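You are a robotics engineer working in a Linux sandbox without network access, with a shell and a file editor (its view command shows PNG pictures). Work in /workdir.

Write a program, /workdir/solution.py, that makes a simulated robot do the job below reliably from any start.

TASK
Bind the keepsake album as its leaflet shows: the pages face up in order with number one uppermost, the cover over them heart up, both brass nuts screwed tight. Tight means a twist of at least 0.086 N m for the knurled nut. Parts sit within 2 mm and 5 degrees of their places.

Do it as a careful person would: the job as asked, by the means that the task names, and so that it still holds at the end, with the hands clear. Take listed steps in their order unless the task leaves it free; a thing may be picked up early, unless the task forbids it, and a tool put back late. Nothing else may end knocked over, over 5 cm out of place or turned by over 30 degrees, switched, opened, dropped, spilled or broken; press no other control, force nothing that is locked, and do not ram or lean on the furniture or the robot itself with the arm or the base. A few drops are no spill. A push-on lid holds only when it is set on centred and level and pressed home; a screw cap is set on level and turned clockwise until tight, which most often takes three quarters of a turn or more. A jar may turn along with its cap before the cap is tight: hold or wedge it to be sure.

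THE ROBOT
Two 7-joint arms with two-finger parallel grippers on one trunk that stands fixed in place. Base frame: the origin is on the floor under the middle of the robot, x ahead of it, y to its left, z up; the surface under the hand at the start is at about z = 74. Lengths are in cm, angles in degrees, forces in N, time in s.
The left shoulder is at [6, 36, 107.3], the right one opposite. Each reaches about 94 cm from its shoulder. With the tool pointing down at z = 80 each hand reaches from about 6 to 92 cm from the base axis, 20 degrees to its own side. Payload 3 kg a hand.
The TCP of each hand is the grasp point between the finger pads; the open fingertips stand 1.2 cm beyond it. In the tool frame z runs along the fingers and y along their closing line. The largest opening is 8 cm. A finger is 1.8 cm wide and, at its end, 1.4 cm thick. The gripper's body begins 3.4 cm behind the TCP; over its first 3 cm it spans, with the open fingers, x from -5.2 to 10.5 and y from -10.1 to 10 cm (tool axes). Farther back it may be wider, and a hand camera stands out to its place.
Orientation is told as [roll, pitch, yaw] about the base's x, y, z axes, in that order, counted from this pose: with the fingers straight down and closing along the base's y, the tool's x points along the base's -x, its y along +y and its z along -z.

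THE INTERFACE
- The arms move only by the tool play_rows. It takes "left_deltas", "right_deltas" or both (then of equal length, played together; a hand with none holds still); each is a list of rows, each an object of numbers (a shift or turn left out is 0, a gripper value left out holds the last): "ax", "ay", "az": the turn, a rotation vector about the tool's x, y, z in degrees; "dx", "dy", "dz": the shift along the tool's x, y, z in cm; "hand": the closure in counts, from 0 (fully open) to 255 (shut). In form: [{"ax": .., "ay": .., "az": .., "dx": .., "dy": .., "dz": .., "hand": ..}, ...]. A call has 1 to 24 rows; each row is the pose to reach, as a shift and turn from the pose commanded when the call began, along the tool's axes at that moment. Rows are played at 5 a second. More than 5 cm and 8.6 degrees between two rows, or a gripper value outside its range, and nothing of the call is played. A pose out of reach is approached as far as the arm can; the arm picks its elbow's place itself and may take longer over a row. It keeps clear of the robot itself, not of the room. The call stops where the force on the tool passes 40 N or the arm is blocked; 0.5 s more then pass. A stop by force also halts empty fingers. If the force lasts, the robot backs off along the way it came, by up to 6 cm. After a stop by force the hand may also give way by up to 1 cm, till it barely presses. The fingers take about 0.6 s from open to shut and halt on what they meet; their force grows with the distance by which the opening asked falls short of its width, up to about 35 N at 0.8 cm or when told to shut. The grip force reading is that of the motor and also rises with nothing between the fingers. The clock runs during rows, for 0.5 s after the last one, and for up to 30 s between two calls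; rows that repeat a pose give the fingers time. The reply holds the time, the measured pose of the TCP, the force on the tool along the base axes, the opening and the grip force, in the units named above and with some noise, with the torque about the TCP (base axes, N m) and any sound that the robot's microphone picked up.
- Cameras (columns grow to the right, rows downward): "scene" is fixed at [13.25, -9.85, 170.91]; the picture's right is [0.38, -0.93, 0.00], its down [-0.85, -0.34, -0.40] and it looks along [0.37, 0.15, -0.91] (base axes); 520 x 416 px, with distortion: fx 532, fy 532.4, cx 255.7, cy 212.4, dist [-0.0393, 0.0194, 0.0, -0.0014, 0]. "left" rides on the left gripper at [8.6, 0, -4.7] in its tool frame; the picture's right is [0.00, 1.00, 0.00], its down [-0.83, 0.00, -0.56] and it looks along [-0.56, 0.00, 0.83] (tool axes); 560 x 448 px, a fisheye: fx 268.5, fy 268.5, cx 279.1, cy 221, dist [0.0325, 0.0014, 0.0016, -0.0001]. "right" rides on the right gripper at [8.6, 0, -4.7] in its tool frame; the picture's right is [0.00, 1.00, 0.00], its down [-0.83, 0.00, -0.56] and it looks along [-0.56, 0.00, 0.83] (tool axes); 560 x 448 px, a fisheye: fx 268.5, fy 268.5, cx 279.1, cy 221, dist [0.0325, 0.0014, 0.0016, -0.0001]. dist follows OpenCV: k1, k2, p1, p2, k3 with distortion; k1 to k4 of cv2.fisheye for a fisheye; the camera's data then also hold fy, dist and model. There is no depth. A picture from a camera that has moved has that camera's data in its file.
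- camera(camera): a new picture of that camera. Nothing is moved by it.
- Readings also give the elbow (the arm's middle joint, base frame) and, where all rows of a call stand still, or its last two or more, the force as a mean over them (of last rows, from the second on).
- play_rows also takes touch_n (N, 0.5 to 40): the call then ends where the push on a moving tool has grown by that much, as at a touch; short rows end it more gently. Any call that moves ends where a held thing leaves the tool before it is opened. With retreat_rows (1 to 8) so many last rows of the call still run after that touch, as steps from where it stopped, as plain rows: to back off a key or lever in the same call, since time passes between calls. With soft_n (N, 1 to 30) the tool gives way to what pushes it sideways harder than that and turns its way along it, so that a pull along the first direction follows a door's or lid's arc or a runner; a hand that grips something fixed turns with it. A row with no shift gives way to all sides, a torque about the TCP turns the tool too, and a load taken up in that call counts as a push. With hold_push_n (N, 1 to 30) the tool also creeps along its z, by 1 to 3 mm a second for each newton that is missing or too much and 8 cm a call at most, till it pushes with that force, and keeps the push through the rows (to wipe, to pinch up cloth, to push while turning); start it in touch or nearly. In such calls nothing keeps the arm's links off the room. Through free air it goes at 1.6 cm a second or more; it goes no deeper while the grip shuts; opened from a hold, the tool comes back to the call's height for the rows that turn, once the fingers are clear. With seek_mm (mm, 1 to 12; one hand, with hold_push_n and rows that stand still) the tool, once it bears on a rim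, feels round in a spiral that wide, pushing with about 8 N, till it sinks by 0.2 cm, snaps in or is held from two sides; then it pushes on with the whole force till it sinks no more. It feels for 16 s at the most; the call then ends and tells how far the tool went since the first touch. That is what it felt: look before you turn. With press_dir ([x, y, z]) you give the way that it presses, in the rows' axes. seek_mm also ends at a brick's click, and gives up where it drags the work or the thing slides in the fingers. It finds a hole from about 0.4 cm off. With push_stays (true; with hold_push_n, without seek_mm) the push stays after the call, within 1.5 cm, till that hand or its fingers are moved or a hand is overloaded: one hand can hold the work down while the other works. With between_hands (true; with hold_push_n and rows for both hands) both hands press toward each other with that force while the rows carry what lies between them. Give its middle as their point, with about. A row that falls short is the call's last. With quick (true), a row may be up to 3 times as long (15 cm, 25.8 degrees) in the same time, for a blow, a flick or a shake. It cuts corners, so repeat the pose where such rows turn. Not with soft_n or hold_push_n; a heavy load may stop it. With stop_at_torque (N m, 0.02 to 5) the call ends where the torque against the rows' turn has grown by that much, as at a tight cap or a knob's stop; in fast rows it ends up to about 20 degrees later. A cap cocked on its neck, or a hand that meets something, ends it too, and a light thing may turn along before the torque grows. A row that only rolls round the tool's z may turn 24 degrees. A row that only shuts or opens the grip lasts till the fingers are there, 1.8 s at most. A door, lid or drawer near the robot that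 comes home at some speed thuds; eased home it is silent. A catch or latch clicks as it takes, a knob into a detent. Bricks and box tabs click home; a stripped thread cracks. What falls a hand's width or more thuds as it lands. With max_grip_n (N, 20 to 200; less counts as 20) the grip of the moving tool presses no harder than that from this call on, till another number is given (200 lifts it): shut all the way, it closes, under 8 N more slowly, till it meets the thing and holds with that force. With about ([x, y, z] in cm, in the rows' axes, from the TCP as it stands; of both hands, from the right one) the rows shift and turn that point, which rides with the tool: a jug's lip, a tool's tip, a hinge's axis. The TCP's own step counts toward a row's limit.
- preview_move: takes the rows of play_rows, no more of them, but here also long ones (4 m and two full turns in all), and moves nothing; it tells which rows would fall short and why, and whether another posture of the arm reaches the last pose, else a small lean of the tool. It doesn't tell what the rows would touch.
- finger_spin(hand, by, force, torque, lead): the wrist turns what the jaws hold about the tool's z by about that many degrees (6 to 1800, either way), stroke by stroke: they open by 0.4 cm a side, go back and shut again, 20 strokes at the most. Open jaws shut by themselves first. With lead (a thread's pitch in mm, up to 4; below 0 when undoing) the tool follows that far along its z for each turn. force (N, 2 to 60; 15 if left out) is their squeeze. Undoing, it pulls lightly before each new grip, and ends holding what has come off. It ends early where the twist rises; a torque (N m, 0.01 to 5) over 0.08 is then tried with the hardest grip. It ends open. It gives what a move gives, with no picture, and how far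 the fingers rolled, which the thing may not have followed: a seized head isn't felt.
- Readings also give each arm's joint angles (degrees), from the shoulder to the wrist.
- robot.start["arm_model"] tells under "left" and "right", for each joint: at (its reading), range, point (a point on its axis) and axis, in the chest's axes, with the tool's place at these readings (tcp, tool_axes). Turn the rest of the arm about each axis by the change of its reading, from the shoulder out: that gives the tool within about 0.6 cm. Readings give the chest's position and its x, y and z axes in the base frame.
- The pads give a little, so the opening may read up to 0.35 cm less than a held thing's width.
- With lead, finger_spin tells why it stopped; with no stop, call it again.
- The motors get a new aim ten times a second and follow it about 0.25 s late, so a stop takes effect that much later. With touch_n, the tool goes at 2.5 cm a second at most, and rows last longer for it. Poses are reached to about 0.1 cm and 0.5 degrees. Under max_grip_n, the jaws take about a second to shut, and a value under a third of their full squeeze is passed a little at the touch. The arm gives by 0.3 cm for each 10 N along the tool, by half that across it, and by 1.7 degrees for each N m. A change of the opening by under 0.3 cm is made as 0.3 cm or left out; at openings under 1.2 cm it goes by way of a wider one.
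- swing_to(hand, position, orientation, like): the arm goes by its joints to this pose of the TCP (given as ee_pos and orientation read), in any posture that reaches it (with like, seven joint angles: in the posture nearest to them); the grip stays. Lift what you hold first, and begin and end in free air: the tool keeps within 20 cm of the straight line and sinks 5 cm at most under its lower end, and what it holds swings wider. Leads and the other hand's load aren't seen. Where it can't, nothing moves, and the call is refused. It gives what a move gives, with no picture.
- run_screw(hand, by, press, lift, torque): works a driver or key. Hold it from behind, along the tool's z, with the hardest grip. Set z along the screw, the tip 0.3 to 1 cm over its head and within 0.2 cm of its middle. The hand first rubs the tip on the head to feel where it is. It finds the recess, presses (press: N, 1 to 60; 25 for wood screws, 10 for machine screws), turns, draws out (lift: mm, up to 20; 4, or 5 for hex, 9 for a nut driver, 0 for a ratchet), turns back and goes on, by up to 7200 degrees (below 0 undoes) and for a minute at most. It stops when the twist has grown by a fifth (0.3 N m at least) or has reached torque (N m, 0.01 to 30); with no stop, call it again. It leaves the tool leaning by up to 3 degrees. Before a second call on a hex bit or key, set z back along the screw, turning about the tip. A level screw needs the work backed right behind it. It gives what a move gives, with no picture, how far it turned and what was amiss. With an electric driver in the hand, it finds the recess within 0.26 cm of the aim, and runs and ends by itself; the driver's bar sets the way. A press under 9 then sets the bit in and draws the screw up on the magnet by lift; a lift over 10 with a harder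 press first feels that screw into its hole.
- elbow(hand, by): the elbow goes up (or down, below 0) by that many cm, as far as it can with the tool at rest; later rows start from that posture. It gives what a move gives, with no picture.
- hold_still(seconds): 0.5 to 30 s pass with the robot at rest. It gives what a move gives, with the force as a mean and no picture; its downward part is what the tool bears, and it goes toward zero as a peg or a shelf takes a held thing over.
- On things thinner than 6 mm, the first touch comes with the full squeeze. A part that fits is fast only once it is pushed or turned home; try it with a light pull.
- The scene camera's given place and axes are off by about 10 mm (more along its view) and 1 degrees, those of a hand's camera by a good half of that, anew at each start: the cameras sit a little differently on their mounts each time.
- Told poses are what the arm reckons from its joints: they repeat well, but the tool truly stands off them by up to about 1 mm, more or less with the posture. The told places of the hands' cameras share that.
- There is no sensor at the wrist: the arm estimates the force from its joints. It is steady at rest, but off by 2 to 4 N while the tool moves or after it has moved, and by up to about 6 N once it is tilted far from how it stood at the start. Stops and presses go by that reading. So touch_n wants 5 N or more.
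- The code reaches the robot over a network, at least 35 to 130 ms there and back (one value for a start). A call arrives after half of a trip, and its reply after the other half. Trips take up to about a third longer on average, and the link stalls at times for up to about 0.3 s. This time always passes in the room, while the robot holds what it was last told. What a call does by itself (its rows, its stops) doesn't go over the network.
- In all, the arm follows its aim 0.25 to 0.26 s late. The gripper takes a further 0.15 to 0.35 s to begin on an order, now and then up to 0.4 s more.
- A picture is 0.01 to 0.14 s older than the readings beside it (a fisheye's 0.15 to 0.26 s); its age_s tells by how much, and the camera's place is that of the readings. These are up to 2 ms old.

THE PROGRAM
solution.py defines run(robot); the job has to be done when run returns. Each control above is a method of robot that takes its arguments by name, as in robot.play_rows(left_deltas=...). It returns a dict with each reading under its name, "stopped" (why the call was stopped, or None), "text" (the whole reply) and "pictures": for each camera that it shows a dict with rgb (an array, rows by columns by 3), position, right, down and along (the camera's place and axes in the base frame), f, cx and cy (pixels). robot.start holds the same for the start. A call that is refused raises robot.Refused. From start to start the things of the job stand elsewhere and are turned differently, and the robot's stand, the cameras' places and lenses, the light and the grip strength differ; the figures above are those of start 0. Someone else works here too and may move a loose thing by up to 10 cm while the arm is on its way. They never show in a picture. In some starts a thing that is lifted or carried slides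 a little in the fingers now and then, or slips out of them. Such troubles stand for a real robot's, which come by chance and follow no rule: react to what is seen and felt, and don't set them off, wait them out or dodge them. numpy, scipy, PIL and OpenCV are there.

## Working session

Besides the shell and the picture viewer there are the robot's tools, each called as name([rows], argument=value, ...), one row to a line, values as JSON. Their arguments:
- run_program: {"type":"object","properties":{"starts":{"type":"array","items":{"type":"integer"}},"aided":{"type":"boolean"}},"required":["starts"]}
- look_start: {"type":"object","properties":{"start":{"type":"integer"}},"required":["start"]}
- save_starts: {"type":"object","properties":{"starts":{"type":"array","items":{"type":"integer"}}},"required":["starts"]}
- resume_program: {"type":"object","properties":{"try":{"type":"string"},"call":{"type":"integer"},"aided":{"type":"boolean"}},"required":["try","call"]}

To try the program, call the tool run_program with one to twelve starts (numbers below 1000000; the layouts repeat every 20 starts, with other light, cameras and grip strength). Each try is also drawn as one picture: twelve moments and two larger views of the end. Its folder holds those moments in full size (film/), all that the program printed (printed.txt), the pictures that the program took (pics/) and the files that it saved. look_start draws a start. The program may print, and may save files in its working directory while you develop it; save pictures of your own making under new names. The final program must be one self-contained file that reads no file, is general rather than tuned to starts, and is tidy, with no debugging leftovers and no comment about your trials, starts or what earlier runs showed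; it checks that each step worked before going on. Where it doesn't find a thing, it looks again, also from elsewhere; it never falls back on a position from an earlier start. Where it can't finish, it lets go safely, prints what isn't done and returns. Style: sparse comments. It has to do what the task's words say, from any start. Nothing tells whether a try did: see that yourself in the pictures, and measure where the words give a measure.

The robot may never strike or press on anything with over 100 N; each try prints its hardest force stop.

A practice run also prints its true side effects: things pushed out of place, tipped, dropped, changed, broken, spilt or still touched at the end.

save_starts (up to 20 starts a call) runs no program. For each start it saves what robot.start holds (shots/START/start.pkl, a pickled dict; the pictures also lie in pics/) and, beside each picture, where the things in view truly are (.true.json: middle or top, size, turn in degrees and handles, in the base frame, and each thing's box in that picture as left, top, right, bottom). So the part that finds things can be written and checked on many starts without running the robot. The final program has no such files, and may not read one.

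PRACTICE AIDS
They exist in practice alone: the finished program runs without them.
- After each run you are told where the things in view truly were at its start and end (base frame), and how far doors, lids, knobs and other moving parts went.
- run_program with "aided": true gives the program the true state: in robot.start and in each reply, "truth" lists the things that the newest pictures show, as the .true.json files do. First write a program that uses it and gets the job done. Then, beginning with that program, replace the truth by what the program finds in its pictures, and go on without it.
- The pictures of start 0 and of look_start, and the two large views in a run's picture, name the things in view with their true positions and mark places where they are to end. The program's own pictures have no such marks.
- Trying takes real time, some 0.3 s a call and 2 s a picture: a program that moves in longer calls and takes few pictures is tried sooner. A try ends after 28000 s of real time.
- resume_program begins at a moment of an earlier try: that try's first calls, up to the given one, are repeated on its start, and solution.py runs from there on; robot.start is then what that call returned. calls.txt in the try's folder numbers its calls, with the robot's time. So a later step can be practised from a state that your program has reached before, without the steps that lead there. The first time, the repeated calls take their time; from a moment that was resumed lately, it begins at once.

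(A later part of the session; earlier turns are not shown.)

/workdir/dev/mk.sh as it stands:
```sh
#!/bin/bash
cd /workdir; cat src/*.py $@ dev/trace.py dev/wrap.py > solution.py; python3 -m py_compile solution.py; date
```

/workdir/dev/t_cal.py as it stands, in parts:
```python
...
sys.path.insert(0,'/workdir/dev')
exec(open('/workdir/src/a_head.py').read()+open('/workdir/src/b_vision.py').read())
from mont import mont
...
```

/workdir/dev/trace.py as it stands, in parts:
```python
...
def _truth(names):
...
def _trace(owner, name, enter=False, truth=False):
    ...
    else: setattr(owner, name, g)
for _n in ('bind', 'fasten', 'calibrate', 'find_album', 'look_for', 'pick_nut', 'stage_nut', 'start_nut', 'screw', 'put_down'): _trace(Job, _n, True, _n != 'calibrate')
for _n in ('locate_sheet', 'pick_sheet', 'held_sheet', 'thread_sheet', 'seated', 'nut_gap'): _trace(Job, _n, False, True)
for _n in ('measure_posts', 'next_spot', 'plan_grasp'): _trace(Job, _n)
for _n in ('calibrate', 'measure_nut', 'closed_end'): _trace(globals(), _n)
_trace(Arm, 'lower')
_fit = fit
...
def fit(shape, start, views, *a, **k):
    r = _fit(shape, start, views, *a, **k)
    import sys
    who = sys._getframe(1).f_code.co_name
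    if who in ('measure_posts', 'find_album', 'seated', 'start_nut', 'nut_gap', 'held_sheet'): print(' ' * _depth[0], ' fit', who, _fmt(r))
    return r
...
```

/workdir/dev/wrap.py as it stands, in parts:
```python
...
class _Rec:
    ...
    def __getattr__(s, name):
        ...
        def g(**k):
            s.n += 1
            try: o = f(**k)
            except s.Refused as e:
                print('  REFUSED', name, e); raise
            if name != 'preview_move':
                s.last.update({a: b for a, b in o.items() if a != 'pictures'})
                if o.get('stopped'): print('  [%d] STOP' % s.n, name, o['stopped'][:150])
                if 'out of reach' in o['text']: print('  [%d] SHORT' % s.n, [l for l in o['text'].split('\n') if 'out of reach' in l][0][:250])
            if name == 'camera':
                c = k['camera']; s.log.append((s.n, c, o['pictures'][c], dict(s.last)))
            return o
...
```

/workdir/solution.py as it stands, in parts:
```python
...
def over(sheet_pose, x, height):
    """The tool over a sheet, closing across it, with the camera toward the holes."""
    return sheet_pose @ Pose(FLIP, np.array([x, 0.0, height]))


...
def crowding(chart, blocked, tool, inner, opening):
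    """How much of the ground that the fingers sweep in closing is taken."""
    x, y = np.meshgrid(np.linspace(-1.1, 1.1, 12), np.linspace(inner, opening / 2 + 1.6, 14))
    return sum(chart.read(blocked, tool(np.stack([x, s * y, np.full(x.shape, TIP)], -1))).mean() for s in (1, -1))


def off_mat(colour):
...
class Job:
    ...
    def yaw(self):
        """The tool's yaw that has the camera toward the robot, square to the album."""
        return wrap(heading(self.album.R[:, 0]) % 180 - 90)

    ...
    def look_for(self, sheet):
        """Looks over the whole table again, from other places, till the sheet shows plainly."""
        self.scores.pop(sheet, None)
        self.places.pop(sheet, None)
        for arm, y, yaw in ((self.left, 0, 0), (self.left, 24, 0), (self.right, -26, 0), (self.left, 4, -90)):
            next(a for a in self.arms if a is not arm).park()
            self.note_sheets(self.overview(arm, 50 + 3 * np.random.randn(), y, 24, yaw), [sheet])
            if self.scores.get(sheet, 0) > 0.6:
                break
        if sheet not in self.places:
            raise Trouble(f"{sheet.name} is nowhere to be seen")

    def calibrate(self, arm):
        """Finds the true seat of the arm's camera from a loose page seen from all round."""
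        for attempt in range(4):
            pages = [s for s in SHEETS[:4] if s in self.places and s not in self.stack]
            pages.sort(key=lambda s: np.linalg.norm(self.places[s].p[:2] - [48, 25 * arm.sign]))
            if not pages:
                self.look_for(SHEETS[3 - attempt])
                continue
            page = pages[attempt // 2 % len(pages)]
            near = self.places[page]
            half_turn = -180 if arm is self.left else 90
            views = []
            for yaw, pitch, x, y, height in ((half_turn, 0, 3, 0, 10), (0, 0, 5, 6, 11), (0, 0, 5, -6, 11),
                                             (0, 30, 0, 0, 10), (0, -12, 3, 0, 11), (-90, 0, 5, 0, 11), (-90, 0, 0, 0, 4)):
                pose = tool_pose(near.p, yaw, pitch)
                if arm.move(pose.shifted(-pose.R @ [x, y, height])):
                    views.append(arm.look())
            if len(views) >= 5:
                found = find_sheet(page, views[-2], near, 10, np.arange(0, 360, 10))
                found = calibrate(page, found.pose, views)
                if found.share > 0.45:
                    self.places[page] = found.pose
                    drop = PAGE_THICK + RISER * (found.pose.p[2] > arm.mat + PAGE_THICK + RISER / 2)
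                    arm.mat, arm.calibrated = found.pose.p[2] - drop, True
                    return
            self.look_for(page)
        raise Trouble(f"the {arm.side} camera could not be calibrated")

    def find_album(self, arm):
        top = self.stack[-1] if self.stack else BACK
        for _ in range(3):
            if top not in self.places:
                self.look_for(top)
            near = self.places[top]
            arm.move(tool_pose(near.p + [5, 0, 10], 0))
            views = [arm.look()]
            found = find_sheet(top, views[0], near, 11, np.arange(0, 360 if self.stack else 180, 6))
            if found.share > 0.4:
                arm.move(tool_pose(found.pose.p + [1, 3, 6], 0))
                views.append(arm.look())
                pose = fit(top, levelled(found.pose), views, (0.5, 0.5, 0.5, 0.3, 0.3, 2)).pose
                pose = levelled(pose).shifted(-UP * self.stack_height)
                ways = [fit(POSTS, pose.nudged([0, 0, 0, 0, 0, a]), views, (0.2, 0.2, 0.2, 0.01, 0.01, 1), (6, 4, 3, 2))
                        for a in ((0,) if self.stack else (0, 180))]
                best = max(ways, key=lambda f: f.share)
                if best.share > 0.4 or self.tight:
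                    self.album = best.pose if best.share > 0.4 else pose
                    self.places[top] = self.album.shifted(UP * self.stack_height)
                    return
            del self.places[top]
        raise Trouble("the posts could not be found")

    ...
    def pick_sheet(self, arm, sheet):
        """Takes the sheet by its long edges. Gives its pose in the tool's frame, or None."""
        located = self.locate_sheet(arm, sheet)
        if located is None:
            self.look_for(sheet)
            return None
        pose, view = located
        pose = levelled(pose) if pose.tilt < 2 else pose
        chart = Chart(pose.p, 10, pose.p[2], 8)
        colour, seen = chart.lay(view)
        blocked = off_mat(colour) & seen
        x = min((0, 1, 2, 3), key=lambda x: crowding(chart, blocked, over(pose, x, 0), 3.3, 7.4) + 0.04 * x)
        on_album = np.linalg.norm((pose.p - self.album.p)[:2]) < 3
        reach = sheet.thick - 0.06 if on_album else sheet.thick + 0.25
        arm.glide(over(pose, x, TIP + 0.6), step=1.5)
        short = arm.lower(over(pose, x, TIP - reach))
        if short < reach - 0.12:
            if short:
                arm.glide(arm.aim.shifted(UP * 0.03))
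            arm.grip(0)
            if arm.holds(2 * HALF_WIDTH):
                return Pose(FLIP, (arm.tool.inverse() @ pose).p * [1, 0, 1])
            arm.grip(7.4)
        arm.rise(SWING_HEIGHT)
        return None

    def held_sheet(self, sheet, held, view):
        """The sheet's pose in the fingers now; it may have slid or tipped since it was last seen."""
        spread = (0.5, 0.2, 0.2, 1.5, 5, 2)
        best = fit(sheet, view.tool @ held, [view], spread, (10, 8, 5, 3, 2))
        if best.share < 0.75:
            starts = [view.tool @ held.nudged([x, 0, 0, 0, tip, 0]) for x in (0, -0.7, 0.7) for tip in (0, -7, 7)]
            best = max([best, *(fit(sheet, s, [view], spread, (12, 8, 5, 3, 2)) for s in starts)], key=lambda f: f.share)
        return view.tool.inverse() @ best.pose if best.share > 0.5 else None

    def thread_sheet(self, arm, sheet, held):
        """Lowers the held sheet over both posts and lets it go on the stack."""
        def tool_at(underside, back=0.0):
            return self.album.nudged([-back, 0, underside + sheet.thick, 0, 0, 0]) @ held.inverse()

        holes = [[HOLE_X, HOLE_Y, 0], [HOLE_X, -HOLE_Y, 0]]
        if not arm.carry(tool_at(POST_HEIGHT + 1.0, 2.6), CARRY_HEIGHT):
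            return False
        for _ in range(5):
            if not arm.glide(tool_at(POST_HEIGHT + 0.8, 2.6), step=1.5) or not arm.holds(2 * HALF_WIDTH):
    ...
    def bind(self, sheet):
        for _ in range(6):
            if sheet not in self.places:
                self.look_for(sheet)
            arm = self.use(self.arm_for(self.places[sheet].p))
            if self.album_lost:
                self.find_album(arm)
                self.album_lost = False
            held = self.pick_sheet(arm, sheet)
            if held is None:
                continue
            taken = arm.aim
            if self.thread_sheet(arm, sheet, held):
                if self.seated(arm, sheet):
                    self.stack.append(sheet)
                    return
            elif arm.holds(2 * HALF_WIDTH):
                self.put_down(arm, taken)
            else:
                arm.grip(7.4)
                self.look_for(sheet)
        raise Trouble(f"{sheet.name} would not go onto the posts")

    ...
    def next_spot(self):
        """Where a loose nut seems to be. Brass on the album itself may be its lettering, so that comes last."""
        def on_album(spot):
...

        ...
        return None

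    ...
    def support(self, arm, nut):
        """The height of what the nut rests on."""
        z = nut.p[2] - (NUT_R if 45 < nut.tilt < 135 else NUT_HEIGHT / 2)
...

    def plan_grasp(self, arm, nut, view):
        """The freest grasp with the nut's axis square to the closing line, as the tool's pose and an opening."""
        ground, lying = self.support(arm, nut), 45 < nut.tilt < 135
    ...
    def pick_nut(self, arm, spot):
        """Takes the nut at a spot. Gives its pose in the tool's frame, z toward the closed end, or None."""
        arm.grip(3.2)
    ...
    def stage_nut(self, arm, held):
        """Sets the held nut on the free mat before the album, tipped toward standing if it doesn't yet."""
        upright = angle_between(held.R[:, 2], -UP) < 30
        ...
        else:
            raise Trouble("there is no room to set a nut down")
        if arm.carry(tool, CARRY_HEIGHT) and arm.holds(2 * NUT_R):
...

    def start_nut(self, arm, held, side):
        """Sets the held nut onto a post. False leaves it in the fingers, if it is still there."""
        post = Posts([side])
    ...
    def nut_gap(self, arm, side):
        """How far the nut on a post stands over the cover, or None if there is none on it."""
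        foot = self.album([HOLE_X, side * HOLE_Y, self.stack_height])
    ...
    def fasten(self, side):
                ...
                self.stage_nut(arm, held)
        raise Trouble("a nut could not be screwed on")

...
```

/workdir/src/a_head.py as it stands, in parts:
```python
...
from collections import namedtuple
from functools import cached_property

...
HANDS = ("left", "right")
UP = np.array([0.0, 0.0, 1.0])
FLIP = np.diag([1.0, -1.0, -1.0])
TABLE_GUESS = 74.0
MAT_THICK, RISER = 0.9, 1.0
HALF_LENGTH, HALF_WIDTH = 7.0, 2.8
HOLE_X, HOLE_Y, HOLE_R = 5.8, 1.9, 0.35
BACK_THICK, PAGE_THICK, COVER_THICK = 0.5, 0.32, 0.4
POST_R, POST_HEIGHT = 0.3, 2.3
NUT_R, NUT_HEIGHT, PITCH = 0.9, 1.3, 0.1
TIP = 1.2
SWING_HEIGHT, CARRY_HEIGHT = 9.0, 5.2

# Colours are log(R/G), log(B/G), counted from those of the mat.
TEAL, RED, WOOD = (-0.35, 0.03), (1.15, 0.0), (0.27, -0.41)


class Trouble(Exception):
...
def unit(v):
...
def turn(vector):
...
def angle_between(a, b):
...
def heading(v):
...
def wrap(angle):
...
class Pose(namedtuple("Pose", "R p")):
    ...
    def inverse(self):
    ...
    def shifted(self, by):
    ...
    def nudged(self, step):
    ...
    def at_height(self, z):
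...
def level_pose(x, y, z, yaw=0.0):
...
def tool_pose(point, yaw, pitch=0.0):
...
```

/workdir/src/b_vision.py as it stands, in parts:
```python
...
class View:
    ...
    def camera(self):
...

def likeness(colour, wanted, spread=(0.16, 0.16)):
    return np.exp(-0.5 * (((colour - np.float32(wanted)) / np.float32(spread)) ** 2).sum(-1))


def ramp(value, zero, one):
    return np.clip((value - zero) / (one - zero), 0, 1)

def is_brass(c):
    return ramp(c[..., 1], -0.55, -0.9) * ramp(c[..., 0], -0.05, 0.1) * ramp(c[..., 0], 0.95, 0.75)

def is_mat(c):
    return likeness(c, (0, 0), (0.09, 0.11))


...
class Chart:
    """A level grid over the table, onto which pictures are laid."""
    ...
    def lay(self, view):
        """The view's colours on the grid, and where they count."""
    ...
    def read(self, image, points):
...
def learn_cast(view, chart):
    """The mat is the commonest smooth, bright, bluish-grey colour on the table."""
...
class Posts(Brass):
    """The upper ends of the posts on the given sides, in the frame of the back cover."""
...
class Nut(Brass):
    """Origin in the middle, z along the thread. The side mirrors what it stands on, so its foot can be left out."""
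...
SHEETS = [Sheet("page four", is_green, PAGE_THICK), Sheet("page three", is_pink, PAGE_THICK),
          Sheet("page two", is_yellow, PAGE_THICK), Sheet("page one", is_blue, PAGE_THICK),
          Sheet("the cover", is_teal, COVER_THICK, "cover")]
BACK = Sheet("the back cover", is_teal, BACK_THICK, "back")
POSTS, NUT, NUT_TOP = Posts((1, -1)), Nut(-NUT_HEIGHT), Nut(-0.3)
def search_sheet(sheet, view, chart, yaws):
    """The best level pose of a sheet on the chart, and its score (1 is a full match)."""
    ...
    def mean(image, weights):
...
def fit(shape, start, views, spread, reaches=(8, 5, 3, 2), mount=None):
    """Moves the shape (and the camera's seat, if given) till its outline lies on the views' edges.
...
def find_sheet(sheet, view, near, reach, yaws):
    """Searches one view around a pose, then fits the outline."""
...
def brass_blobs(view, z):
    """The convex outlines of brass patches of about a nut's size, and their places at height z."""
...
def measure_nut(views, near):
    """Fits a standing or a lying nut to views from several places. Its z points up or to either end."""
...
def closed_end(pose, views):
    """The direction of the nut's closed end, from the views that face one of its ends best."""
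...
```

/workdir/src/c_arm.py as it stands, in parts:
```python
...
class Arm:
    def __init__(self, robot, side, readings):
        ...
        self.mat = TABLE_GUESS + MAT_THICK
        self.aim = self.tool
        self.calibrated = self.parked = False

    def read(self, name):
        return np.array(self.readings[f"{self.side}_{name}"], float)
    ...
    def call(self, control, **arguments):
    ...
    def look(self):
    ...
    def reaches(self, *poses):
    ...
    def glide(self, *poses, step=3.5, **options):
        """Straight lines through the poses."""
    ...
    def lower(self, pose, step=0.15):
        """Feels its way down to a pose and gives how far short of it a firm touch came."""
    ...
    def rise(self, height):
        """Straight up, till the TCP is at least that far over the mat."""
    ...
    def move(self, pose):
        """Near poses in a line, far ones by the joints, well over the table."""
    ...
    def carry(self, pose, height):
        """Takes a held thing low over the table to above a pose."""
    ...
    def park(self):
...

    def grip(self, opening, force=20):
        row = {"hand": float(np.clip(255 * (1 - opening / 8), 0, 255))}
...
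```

```bash
cd /workdir && cp -r src /workdir/dev/src_v1 && python3 - <<'EOF'
import re
p='src/c_arm.py'; s=open(p).read()
s=s.replace("""        self.aim = self.tool
        self.calibrated = self.parked = False
""","""        self.aim = self.tool
        self.taken = None
        self.calibrated = self.parked = False
""")
s=s[:s.index("    def grip(self, opening")]+'''    def grip(self, opening):
        row = {"hand": float(np.clip(255 * (1 - opening / 8), 0, 255))}
        self.call("play_rows", **{f"{self.side}_deltas": [row] * 2}, max_grip_n=GRIP_FORCE)
        self.taken = None

    def holds(self, width):
        return abs(self.opening - width + 0.08) < 0.3

    def take(self, width):
        self.grip(0)
        self.taken = self.aim
        return self.holds(width)

    def put_back(self):
        """Sets what is still held down where it was taken, and lets go."""
        if self.taken is None:
            return
        if self.opening > 0.8 and self.carry(self.taken, CARRY_HEIGHT):
            self.glide(self.taken.shifted(UP * 1.2), step=1.5)
            self.lower(self.taken)
        self.grip(min(self.opening + 1.6, 8))

    def spin(self, by, torque):
        """Turns a nut with the fingers. True if the twist rose to the torque."""
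        reply = self.call("finger_spin", hand=self.side, by=by, lead=float(np.copysign(10 * PITCH, by)), torque=torque, force=15)
        self.aim = self.tool
        return "twist" in (reply["stopped"] or "")
'''
open(p,'w').write(s)

p='src/a_head.py'; s=open(p).read()
s=s.replace("SWING_HEIGHT, CARRY_HEIGHT = 9.0, 5.2\n","SWING_HEIGHT, CARRY_HEIGHT = 9.0, 5.2\nGRIP_FORCE = 20\nSEAT_TORQUE, FINAL_TORQUE = 0.12, 0.16\n")
s=s.replace('''
# Colours are log(R/G), log(B/G), counted from those of the mat.
TEAL, RED, WOOD = (-0.35, 0.03), (1.15, 0.0), (0.27, -0.41)
''','')
open(p,'w').write(s)
p='src/b_vision.py'; s=open(p).read()
s=s.replace('''def is_brass(c):''','''# Colours are log(R/G) and log(B/G), counted from those of the mat.

def is_brass(c):''')
s=s.replace('''def is_mat(c):
    return likeness(c, (0, 0), (0.09, 0.11))
''','''def off_mat(c):
    return np.hypot(c[..., 0] / 0.18, c[..., 1] / 0.2) > 1.35
''')
s=s.replace('''def likeness(colour, wanted, spread=(0.16, 0.16)):
    return np.exp(-0.5 * (((colour - np.float32(wanted)) / np.float32(spread)) ** 2).sum(-1))


''','')
open(p,'w').write(s)
EOF
grep -n "likeness\|is_mat\|TEAL\|WOOD\|RED" src/*.py
cat > src/d_job.py <<'EOF'


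# ---------------------------------------------------------------- the job

def over(sheet_pose, x, height):
    """The tool over a sheet, closing across it, with the camera toward the holes."""
    return sheet_pose @ Pose(FLIP, np.array([x, 0.0, height]))


def levelled(pose):
    return level_pose(*pose.p, heading(pose.R[:, 0]))


def with_axis(pose, z):
    z = unit(z)
    x = unit(np.cross([0, 1, 0] if abs(z[1]) < 0.7 else [1, 0, 0], z))
    return Pose(np.stack([x, np.cross(z, x), z], -1), pose.p)


def lies(nut):
    return 45 < nut.tilt < 135


def middle_height(nut):
    return NUT_R if lies(nut) else NUT_HEIGHT / 2


def finger_drop(pitch):
    """How far the fingertips hang under the TCP."""
    return TIP * np.cos(np.radians(pitch)) + 0.9 * abs(np.sin(np.radians(pitch)))


def crowding(chart, blocked, tool, inner, opening):
    """How much of the ground that the fingers sweep in closing is taken."""
    x, y = np.meshgrid(np.linspace(-1.1, 1.1, 12), np.linspace(inner, opening / 2 + 1.6, 14))
    return sum(chart.read(blocked, tool(np.stack([x, s * y, np.full(x.shape, TIP)], -1))).mean() for s in (1, -1))


class Job:
    def __init__(self, robot):
        readings = dict(robot.start)
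        self.left, self.right = self.arms = [Arm(robot, side, readings) for side in HANDS]
        self.places, self.scores = {}, {}
        self.album, self.album_lost = None, False
        self.stack, self.tight = [], []
        self.spots, self.rejected = [], []
        self.misses = 0

    @property
    def stack_height(self):
        return sum(sheet.thick for sheet in self.stack)

    @property
    def yaw(self):
        """The tool's yaw that has the camera toward the robot, square to the album."""
        return wrap(heading(self.album.R[:, 0]) % 180 - 90)

    @property
    def stray(self):
        """A level shift that is another after each miss, so that no look is repeated."""
        return turn(UP * 137 * self.misses)[:, 0] * (self.misses > 0)

    def beside(self, depth, left):
        """A point by the album; depth counts toward the leaflet."""
        return self.album.p + turn(UP * self.yaw) @ [depth, left, 0]

    def depth(self, point):
        return (point - self.album.p) @ turn(UP * self.yaw)[:, 0]

    def free(self, arm):
        for other in self.arms:
            if other is not arm:
                other.park()
        return arm

    def use(self, arm):
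        if not self.free(arm).calibrated:
            self.calibrate(arm)
            self.free(arm)
        return arm

    # ------------------------------------------------------------ looking round

    def overview(self, arm, point, height, yaw):
        arm.move(tool_pose(point, yaw).at_height(arm.mat + height))
        return arm.look()

    def note_sheets(self, view, sheets):
        chart = Chart((50, 0), np.array([27, 52]), TABLE_GUESS + 2, 3)
        for sheet in sheets:
            score, pose = search_sheet(sheet, view, chart, range(0, 360, 10))
            score -= 0.005 * np.linalg.norm((pose.p - view.camera.p)[:2])
            if score > max(0.25, self.scores.get(sheet, 0)):
                self.scores[sheet], self.places[sheet] = score, pose

    def survey(self):
        for arm in self.arms:
            arm.grip(8)
            view = self.overview(arm, [46, 28 * arm.sign, 0], 25, -90 * arm.sign)
            learn_cast(view, Chart((50, 0), np.array([25, 50]), arm.mat, 3))
            self.note_sheets(view, [*SHEETS, BACK])

    def look_for(self, sheet):
        """Looks over the whole table again, from other places, till the sheet shows plainly."""
        self.scores.pop(sheet, None)
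        self.places.pop(sheet, None)
        for _ in range(2):
            self.misses += 1
            for arm, y, yaw in ((self.left, 0, 0), (self.left, 24, 0), (self.right, -26, 0), (self.left, 4, -90)):
                self.free(arm).grip(8)
                self.note_sheets(self.overview(arm, [48, y, 0] + 4 * self.stray, 24, yaw), [sheet])
                if self.scores.get(sheet, 0) > 0.6:
                    break
            if sheet in self.places:
                return
        raise Trouble(f"{sheet.name} is nowhere to be seen")

    def calibrate(self, arm):
        """Finds the true seat of the arm's camera from a loose page seen from all round."""
        for attempt in range(4):
            pages = [s for s in SHEETS[:4] if s in self.places and s not in self.stack]
            pages.sort(key=lambda s: np.linalg.norm(self.places[s].p[:2] - [48, 25 * arm.sign]))
            if not pages:
                self.look_for(SHEETS[3 - attempt])
                continue
            page = pages[attempt // 2 % len(pages)]
            near = self.places[page]
            half_turn = -180 if self.free(arm) is self.left else 90
            views = []
            for yaw, pitch, x, y, height in ((half_turn, 0, 3, 0, 10), (0, 0, 5, 6, 11), (0, 0, 5, -6, 11),
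                                             (0, 30, 0, 0, 10), (0, -12, 3, 0, 11), (-90, 0, 5, 0, 11), (-90, 0, 0, 0, 4)):
                pose = tool_pose(near.p, yaw, pitch)
                if arm.move(pose.shifted(-pose.R @ [x, y, height])):
                    views.append(arm.look())
            if len(views) >= 5:
                found = find_sheet(page, views[-2], near, 10, np.arange(0, 360, 10))
                found = calibrate(page, found.pose, views)
                if found.share > 0.45:
                    self.places[page] = found.pose
                    drop = PAGE_THICK + RISER * (found.pose.p[2] > arm.mat + PAGE_THICK + RISER / 2)
                    arm.mat, arm.calibrated = found.pose.p[2] - drop, True
                    return
            self.look_for(page)
        raise Trouble(f"the {arm.side} camera could not be calibrated")

    def find_album(self, arm):
        """Finds the back cover, or the top of the stack on it, and by the posts which way it points."""
        top = self.stack[-1] if self.stack else BACK
        for _ in range(3):
            if top not in self.places:
                self.look_for(top)
            near = self.places[top]
            self.use(arm).grip(8)
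            arm.move(tool_pose(near.p + [5, 0, 10] + self.stray, 0))
            views = [arm.look()]
            found = find_sheet(top, views[0], near, 11, np.arange(0, 360 if self.stack else 180, 6))
            if found.share > 0.4:
                arm.move(tool_pose(found.pose.p + [1, 3, 6] + self.stray, 0))
                views.append(arm.look())
                pose = fit(top, levelled(found.pose), views, (0.5, 0.5, 0.5, 0.3, 0.3, 2)).pose
                pose = levelled(pose).shifted(-UP * self.stack_height)
                ways = [fit(POSTS, pose.nudged([0, 0, 0, 0, 0, a]), views, (0.2, 0.2, 0.2, 0.01, 0.01, 1), (6, 4, 3, 2))
                        for a in ((0,) if self.stack else (0, 180))]
                best = max(ways, key=lambda f: f.share)
                if best.share > 0.4 or self.stack:
                    self.album, self.album_lost = best.pose if best.share > 0.4 else pose, False
                    self.places[top] = self.album.shifted(UP * self.stack_height)
                    return
            del self.places[top]
        raise Trouble("the posts could not be found")

    def measure_posts(self, posts, views):
        spread = (0.3, 0.3, 0.15, 0.01, 0.01, 2 if len(posts.tips) == 2 else 0.01)
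        fits = []
        for x, y in ((0, 0), (0.4, 0), (-0.4, 0), (0, 0.4), (0, -0.4)):
            fits.append(fit(posts, self.album.nudged([x, y, 0, 0, 0, 0]), views, spread, (10, 6, 4, 2)))
            if fits[-1].share > 0.75:
                break
        best = max(fits, key=lambda f: f.share)
        self.album_lost = best.share < 0.5
        if self.album_lost:
            self.misses += 1
        else:
            self.album = best.pose
        return not self.album_lost

    # ------------------------------------------------------------ pages and cover

    def seat(self, sheet):
        return self.album.shifted(UP * (self.stack_height + sheet.thick))

    def is_seated(self, sheet, pose):
        off = self.seat(sheet).inverse() @ pose
        shift = np.abs(off([HOLE_X, 0, 0]) - [HOLE_X, 0, 0]).max()
        return shift < 0.25 and off.tilt < 2.5 and abs(heading(off.R[:, 0])) < 3

    def locate_sheet(self, arm, sheet):
        """Measures the sheet's place from two near views. Gives the first of them, or None."""
        near = self.places[sheet]
        arm.grip(7.4)
        for _ in range(3):
            if not arm.move(over(levelled(near), -4, 9)):
                return None
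            high = arm.look()
            found = fit(sheet, near, [high], (1, 1, 1, 3, 3, 5), (10, 8, 5, 3, 2))
            if found.share < 0.7:
                found = max(found, find_sheet(sheet, high, near, 12, np.arange(0, 360, 6)), key=lambda f: f.share)
            if found.share < 0.4:
                return None
            near = self.places[sheet] = found.pose
            close = over(levelled(near), 0, 3.4)
            close = close.at_height(max(close.p[2], arm.mat + CARRY_HEIGHT - 0.5))
            if np.linalg.norm(high.tool.p - over(levelled(near), -4, 9).p) > 5 or not arm.move(close):
                continue
            low = arm.look()
            found = fit(sheet, near, [high, low], (0.5, 0.5, 0.5, 4, 4, 2))
            if fit(sheet, found.pose, [low], [1e-3] * 6, (2,)).share > 0.4:
                self.places[sheet] = found.pose
                return high
        return None

    def pick_sheet(self, arm, sheet, view):
        """Takes the sheet by its long edges. Gives its pose in the tool's frame, or None."""
        pose = self.places[sheet]
        pose = levelled(pose) if pose.tilt < 2 else pose
        chart = Chart(pose.p, 10, pose.p[2], 8)
        colour, seen = chart.lay(view)
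        blocked = off_mat(colour) & seen
        x = min((0, 1, 2, 3), key=lambda x: crowding(chart, blocked, over(pose, x, 0), 3.3, 7.4) + 0.04 * x)
        on_album = np.linalg.norm((pose.p - self.album.p)[:2]) < 3
        reach = sheet.thick - 0.06 if on_album else sheet.thick + 0.25
        arm.glide(over(pose, x, TIP + 0.6), step=1.5)
        short = arm.lower(over(pose, x, TIP - reach))
        if short < reach - 0.12:
            if short:
                arm.glide(arm.aim.shifted(UP * 0.03))
            if arm.take(2 * HALF_WIDTH):
                return Pose(FLIP, (arm.tool.inverse() @ pose).p * [1, 0, 1])
            arm.grip(7.4)
        arm.rise(SWING_HEIGHT)
        return None

    def held_sheet(self, sheet, held, view):
        """The sheet's pose in the fingers now; it may have slid or tipped since it was last seen."""
        spread = (0.5, 0.2, 0.2, 1.5, 5, 2)
        best = fit(sheet, view.tool @ held, [view], spread, (10, 8, 5, 3, 2))
        if best.share < 0.75:
            starts = [view.tool @ held.nudged([x, 0, 0, 0, tip, 0]) for x in (0, -0.7, 0.7) for tip in (0, -7, 7)]
            best = max([best, *(fit(sheet, s, [view], spread, (12, 8, 5, 3, 2)) for s in starts)], key=lambda f: f.share)
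        return view.tool.inverse() @ best.pose if best.share > 0.5 else None

    def thread_sheet(self, arm, sheet, held):
        """Lowers the held sheet over both posts and lets it go on the stack."""
        def tool_at(underside, back=0.0):
            return self.album.nudged([-back, 0, underside + sheet.thick, 0, 0, 0]) @ held.inverse()

        holes = [[HOLE_X, HOLE_Y, 0], [HOLE_X, -HOLE_Y, 0]]
        if not arm.carry(tool_at(POST_HEIGHT + 1.0, 2.6), CARRY_HEIGHT):
            return False
        for _ in range(5):
            if not arm.glide(tool_at(POST_HEIGHT + 0.8, 2.6), step=1.5) or not arm.holds(2 * HALF_WIDTH):
                return False
            view = arm.look()
            held = self.held_sheet(sheet, held, view)
            if held is None or angle_between(held.R[:, 2], -UP) > 12 or not self.measure_posts(POSTS, [view]):
                return False
            fingers = max(TIP - held.p[2] - sheet.thick, 0)
            last = self.stack_height + fingers + 0.06
            if not arm.glide(tool_at(POST_HEIGHT + 0.8), tool_at(POST_HEIGHT + 0.25), step=1.0):
                continue
            short = arm.lower(tool_at(max(POST_HEIGHT - 0.55, last)))
            if not arm.holds(2 * HALF_WIDTH):
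                return False
            view = arm.look()
            now = self.held_sheet(sheet, held, view)
            if now is not None:
                here = (self.album.inverse() @ view.tool @ now)(holes)
                held = now
                sunk = here[:, 2].max() < POST_HEIGHT + sheet.thick - 0.25
                if short < 0.25 and sunk and np.abs(here - holes)[:, :2].max() < 0.2:
                    if last < POST_HEIGHT - 0.55:
                        arm.lower(arm.aim.shifted(UP * (last - POST_HEIGHT + 0.55)), 0.25)
                    arm.grip(6.8)
                    return True
            arm.rise(CARRY_HEIGHT)
        return False

    def bind(self, sheet):
        for _ in range(8):
            if sheet not in self.places:
                self.look_for(sheet)
            arm = self.use(self.right if self.album.p[1] - self.places[sheet].p[1] > 12 else self.left)
            if self.album_lost:
                self.find_album(arm)
            view = self.locate_sheet(arm, sheet)
            if view is None:
                del self.places[sheet]
                continue
            if self.is_seated(sheet, self.places[sheet]):
                return
            held = self.pick_sheet(arm, sheet, view)
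            if held is None:
                continue
            if self.thread_sheet(arm, sheet, held):
                seat = self.places[sheet] = self.seat(sheet)
                arm.glide(arm.aim.shifted(UP * 3), over(seat, -2, 6), step=1.5)
                found = fit(sheet, seat, [arm.look()], (0.3, 0.3, 0.3, 3, 3, 3))
                if found.share > 0.5 and self.is_seated(sheet, found.pose):
                    return
            elif arm.holds(2 * HALF_WIDTH):
                arm.put_back()
            else:
                self.places[sheet] = levelled(arm.tool @ held).at_height(arm.mat + RISER)
        raise Trouble(f"{sheet.name} would not go onto the posts")

    def square(self, arm):
        """Evens the stack by closing the fingers on its sides, well away from the posts."""
        top = self.album.shifted(UP * self.stack_height)
        for x in (-3, -1):
            arm.grip(7.4)
            if arm.move(over(top, x, TIP + 2.5)) and arm.glide(over(top, x, TIP + 0.4), step=1.5):
                even = arm.lower(over(self.album, x, TIP - 0.25), 0.3) < 0.3 and arm.take(2 * HALF_WIDTH)
                arm.grip(7.4)
                arm.rise(SWING_HEIGHT)
                if even:
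                    return
        print("The edges of the stack could not be evened.")

    # ------------------------------------------------------------ nuts

    def note_nuts(self, arm, view):
        posts = self.album(POSTS.tips) + UP * 0.1
        for place, _ in brass_blobs(view, arm.mat + 0.7):
            ray = unit(place - view.camera.p)
            on_post = np.linalg.norm(np.cross(posts - view.camera.p, ray), axis=1).min() < 1.1
            known = any(np.linalg.norm(place - spot) < 1.6 for spot in self.spots + self.rejected)
            if not on_post and not known and -30 < self.depth(place) < 16 and abs(place[1] - self.album.p[1]) < 46:
                self.spots.append(place)

    def next_spot(self):
        """Where a loose nut seems to be. Brass on the album itself may be its lettering, so that comes last."""
        def on_album(spot):
            return (np.abs(self.album.inverse()(spot)[:2]) < [HALF_LENGTH + 1, HALF_WIDTH + 1]).all()

        for arm, depth, left, yaw in ((self.left, -13, -2, 0), (self.right, -4, -22, 90), (self.left, -4, 22, -90),
                                      (self.left, 0, 0, 0), (self.right, -10, -26, 0), (self.left, -10, 24, 0)):
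            if any(not on_album(spot) for spot in self.spots):
                break
            self.use(arm).grip(8)
            self.note_nuts(arm, self.overview(arm, self.beside(depth, left) + 2 * self.stray, 21, self.yaw + yaw))
        if self.spots:
            self.spots.sort(key=on_album)
            return self.spots.pop(0)
        self.rejected.clear()
        self.misses += 1
        return None

    def nut_views(self, arm, spot, places):
        """Views of a spot that lies at these places in the tool's frame, with the hand kept off the leaflet."""
        views = []
        for place in places:
            pose = tool_pose(spot + self.stray, self.yaw)
            pose = pose.shifted(-pose.R @ place)
            excess = max(self.depth(pose.p) - max(self.depth(spot), 11), 0)
            pose = pose.shifted(-excess * turn(UP * self.yaw)[:, 0])
            pose = pose.at_height(max(pose.p[2], arm.mat + CARRY_HEIGHT))
            if arm.reaches(pose) and arm.move(pose):
                views.append(arm.look())
        return views

    def support(self, arm, nut):
        """The height of what the nut rests on."""
        z = nut.p[2] - middle_height(nut)
        known = min((arm.mat, arm.mat - MAT_THICK, self.album.p[2] + self.stack_height), key=lambda k: abs(k - z))
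        return known if abs(known - z) < 0.35 else z

    def plan_grasp(self, arm, nut, view):
        """The freest grasp with the nut's axis square to the closing line, as the tool's pose and an opening."""
        ground = self.support(arm, nut)
        middle = nut.at_height(ground + middle_height(nut)).p
        chart = Chart(middle, 5, max(ground, arm.mat) + 0.2, 12)
        colour, seen = chart.lay(view)
        if ground == arm.mat:
            inland = (np.abs(self.depth(chart.points) + 3.5) < 14.5) & (np.abs(chart.points[..., 1] - self.album.p[1]) < 35)
            blocked = off_mat(colour) & inland | (is_brass(colour) > 0.5)
        else:
            blocked = ~off_mat(colour) if ground < arm.mat else is_brass(colour) > 0.5
        hidden = np.linalg.norm(np.cross(chart.points - view.camera.p, unit(middle - view.camera.p)), axis=-1) < 1.2
        blocked &= seen & ~hidden
        if lies(nut):
            closed = heading(nut.R[:, 2]) + 180
            yaws = [(closed, 0.0), (closed + 180, 1.5)]
        else:
            yaws = [(self.yaw - arm.sign * a, abs(a) / 400) for a in range(-45, 135, 15)]
        options = []
        for yaw, cost in yaws:
            a = np.radians(yaw - self.yaw)
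            extent = max(2.3 * abs(np.cos(a)) + 10 * abs(np.sin(a)), -10.5 * np.cos(a))
            cost += max(self.depth(middle) + extent - 16.5, 0)
            for pitch, x, opening in product((-20, 0) if nut.tilt > 135 else (0,), (0, 0.25, -0.25, 0.5, -0.5), (3.2, 2.5)):
                tool = tool_pose(middle, yaw, pitch)
                along = (ground + 0.22 + finger_drop(pitch) - middle[2]) / np.cos(np.radians(pitch))
                tool = tool.shifted(-tool.R @ [x, 0, along])
                crowd = crowding(chart, blocked, tool, NUT_R, opening)
                options.append((cost + 6 * crowd + abs(x) + pitch / 40 + (3.2 - opening) / 7, tool, opening))
        options.sort(key=lambda option: option[0])
        feasible = (o[1:] for o in options[:60] if arm.reaches(o[1], o[1].at_height(arm.mat + CARRY_HEIGHT)))
        return next(feasible, None)

    def pick_nut(self, arm, spot):
        """Takes the nut at a spot. Gives its pose in the tool's frame, z toward the closed end, or None."""
        arm.grip(3.2)
        views = self.nut_views(arm, spot, ((7.5, 0, 7), (1, 4 * arm.sign, 4.5)))
        nut = measure_nut(views, spot) if views else None
        if nut is None:
            self.rejected.append(spot)
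            return None
        for _ in range(2):
            nut = with_axis(nut, closed_end(nut, views))
            plan = self.plan_grasp(arm, nut, views[0])
            if plan is None:
                return None
            tool, opening = plan
            if not arm.move(tool.at_height(max(tool.p[2] + 2.8, arm.mat + CARRY_HEIGHT - 0.5))):
                return None
            views.append(arm.look())
            again = measure_nut(views, nut.p)
            if again is None or np.linalg.norm(again.p - nut.p) > 0.6:
                return None
            again = with_axis(again, closed_end(again, views))
            nut, same = again, angle_between(again.R[:, 2], nut.R[:, 2]) < 30
            if same:
                break
        plan = self.plan_grasp(arm, nut, views[0])
        if plan is not None and angle_between(plan[0].R[:, 1], tool.R[:, 1]) < 20:
            tool, opening = plan
        nut = nut.at_height(self.support(arm, nut) + middle_height(nut))
        arm.grip(opening)
        arm.glide(tool.at_height(arm.aim.p[2]), tool.shifted(UP * 1.8), step=1.5)
        if arm.lower(tool, 0.25) < 0.3:
            if arm.take(2 * NUT_R):
                held = arm.tool.inverse() @ nut
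                return with_axis(Pose(held.R, held.p * [1, 0, 1]), held.R[:, 2] * [1, 0, 1])
            arm.grip(opening)
        arm.rise(CARRY_HEIGHT)
        self.spots.insert(0, nut.p)
        return None

    def stage_nut(self, arm, held):
        """Sets the held nut on the free mat before the album, tipped toward standing if it doesn't yet."""
        upright = angle_between(held.R[:, 2], -UP) < 30
        pitch = 0 if upright else 55
        places = [self.beside(depth, left) for left in (0, -6, 6, -12, 11) for depth in (-13.5, -11.5)]
        places = [p for p in places if all(np.linalg.norm((p - s)[:2]) > 6.5 for s in self.spots)]
        yaws = (0, -45 * arm.sign) if upright else (-90 * arm.sign, 90 * arm.sign)
        for place, yaw in product(places, yaws):
            tool = tool_pose(place, self.yaw + yaw, pitch)
            lowest = min((tool @ held)(Nut.cloud)[:, 2].min() - tool.p[2], -finger_drop(pitch))
            tool = tool.at_height(arm.mat - lowest + 0.06)
            if arm.reaches(tool, tool.at_height(arm.mat + SWING_HEIGHT)):
                break
        else:
            raise Trouble("there is no room to set a nut down")
        if arm.carry(tool, CARRY_HEIGHT) and arm.holds(2 * NUT_R):
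            arm.glide(tool.shifted(UP * 0.9), step=1.5)
            arm.lower(tool)
            self.spots.insert(0, (tool @ held).p)
            arm.grip(3.4)
        arm.put_back()
        arm.rise(SWING_HEIGHT)

    def over_post(self, side, depth, height):
        """The upright tool, counted from the tip of a post."""
        tip = self.album([HOLE_X, side * HOLE_Y, POST_HEIGHT])
        return tool_pose(tip + turn(UP * self.yaw) @ [depth, 0, height], self.yaw)

    def start_nut(self, arm, held, side):
        """Sets the held nut onto a post. False leaves it in the fingers, if it is still there."""
        if not arm.carry(self.over_post(side, 6.5, 3.2), CARRY_HEIGHT) or not arm.holds(2 * NUT_R):
            return False
        views = [arm.look()]
        arm.glide(self.over_post(side, 2.8, 2.3), step=1.5)
        views.append(arm.look())
        if not self.measure_posts(Posts([side]), views) or not arm.holds(2 * NUT_R):
            return False
        seen = fit(NUT, views[1].tool @ held, views[1:], (0.1, 0.1, 0.05, 2, 2, 0.01), (8, 5, 3, 2))
        now = views[1].tool.inverse() @ seen.pose
        if seen.share < 0.4 or np.linalg.norm(now.p - held.p) > 0.15 or np.hypot(*now.p[:2]) > 0.2:
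            return False

        def mouth_at(height):
            tool = self.over_post(side, 0, height)
            return tool.shifted(-tool.R @ (now.p + UP * NUT_HEIGHT / 2))

        if not arm.glide(mouth_at(0.7), mouth_at(0.25), step=1.0):
            return False
        arm.lower(mouth_at(-0.35), 0.1)
        return arm.holds(2 * NUT_R)

    def nut_gap(self, arm, side):
        """How far the nut on a post stands over the cover, or None if there is none on it."""
        foot = self.album([HOLE_X, side * HOLE_Y, self.stack_height])
        arm.grip(3.2)
        arm.glide(arm.aim.shifted(UP * 2), step=1.5)
        views = self.nut_views(arm, foot, ((6, 0, 5), (0, 0, 4)))
        fits = [fit(NUT_TOP, Pose(np.eye(3), foot + UP * (NUT_HEIGHT / 2 + gap)), views, (0.2, 0.2, 0.3, 2, 2, 0.01))
                for gap in (0, 0.4)]
        best = max(fits, key=lambda f: f.share)
        off = best.pose.p - foot
        return off[2] - NUT_HEIGHT / 2 if best.share > 0.45 and np.hypot(*off[:2]) < 0.35 else None

    def straddle(self, arm, side, gap):
        """Brings the open fingers round a nut that sits on a post."""
        height = self.stack_height + gap + 0.25 + TIP - POST_HEIGHT
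        arm.move(self.over_post(side, 0, height + 2))
        arm.lower(self.over_post(side, 0, height), 0.25)

    def screw(self, arm, side):
        """Turns the nut down till it is tight on the cover. A nut that won't go down is taken off again."""
        for _ in range(3):
            twisted = any(arm.spin(1080, SEAT_TORQUE) for _ in range(3))
            twisted = arm.spin(40, FINAL_TORQUE) or twisted
            gap = self.nut_gap(arm, side)
            if gap is None:
                return False
            if gap < 0.3 and twisted:
                return True
            self.straddle(arm, side, gap)
        if gap < 0.3:
            print("The fingers slip on a nut that is down on the cover; its twist could not be measured.")
            return True
        arm.spin(-1800, FINAL_TORQUE)
        if arm.take(2 * NUT_R):
            self.stage_nut(arm, Pose(FLIP, UP * 0.8))
        return False

    def fasten(self, side):
        for _ in range(16):
            if self.album_lost:
                self.find_album(self.left)
            spot = self.next_spot()
            if spot is None:
                arm = self.use(self.left)
                gap = self.nut_gap(arm, side)
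                if gap is not None:
                    self.straddle(arm, side, gap)
                    if self.screw(arm, side):
                        return
                continue
            left, right = (np.linalg.norm((spot - arm.shoulder)[:2]) for arm in self.arms)
            arm = self.use(self.right if left > 72 and right > 34 or left > 79 else self.left)
            held = self.pick_nut(arm, spot)
            if held is None:
                self.misses += 1
                continue
            ready = arm is self.left and angle_between(held.R[:, 2], -UP) < 5 and abs(held.p[0]) < 0.15
            if ready and self.start_nut(arm, held, side):
                if self.screw(arm, side):
                    return
            elif arm.holds(2 * NUT_R):
                self.stage_nut(arm, held)
            elif ready and np.linalg.norm(arm.tool.p - self.over_post(side, 0, 1.5).p) < 1.5:
                gap = self.nut_gap(arm, side)
                if gap is not None:
                    self.straddle(arm, side, gap)
                    if self.screw(arm, side):
                        return
        raise Trouble("a nut could not be screwed on")

    def do(self):
        self.survey()
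        self.find_album(self.right)
        for sheet in SHEETS:
            self.bind(sheet)
            self.stack.append(sheet)
        for side in sorted((1, -1), key=lambda s: self.depth(self.album([0, s, 0]))):
            self.fasten(side)
            self.tight.append(side)
        self.square(self.use(self.left))

    def undone(self):
        missing = [f"{sheet.name} is not on the posts" for sheet in SHEETS if sheet not in self.stack]
        return missing + [f"{2 - len(self.tight)} of the nuts not tight"] * (len(self.tight) < 2)


def run(robot):
    job = Job(robot)
    try:
        job.do()
    except Exception as trouble:
        print(f"Stopped: {trouble}. Not done: {'; '.join(job.undone()) or 'evening the stack'}.")
    for arm in job.arms:
        arm.put_back()
        arm.park()
EOF
sed -i 's/^from functools import cached_property/from functools import cached_property\nfrom itertools import product/' src/a_head.py
python3 - <<'EOF'
p='/workdir/dev/trace.py'; s=open(p).read()
s=s.replace("'screw', 'put_down')","'screw', 'square', 'straddle')").replace("'seated', 'nut_gap'): _trace","'is_seated', 'nut_gap'): _trace")
s=s.replace("_trace(Arm, 'lower')","_trace(Arm, 'lower'); _trace(Arm, 'put_back'); _trace(Arm, 'spin', True, True)")
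s=s.replace("'find_album', 'seated', 'start_nut'","'find_album', 'bind', 'start_nut'")
s+='''
_do = Job.do
def _d(s):
    try: _do(s)
    except Exception:
        import traceback; traceback.print_exc(); print(traceback.format_exc()); raise
Job.do = _d
_sq = Job.square
def _s(s, arm):
    print('BEFORE', _truth(['page', 'cover', 'nut'])); _sq(s, arm); s.overview(arm, s.beside(2, 0), 10, 0); print('AFTER', _truth(['page', 'cover', 'nut']))
Job.square = _s
'''
open(p,'w').write(s)
p='/workdir/dev/wrap.py'; s=open(p).read()
s=s.replace("            if name == 'camera':","                if name == 'finger_spin': print('   ', [l for l in o['text'].split('\\n') if l.startswith(('fingers', 'strokes', 'sound', 'heard'))])\n                snd = [l for l in o['text'].split('\\n') if any(w in l for w in ('thud', 'crack', 'click', 'sound'))]\n                if snd: print('  [%d] SOUND' % s.n, snd)\n            if name == 'camera':")
open(p,'w').write(s)
EOF
dev/mk.sh; python3 -m pyflakes solution.py 2>/dev/null | head
```

```text
src/d_job.py:21:    return likeness(colour, (0, 0), (0.18, 0.2)) < 0.4
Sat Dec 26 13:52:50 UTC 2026
```

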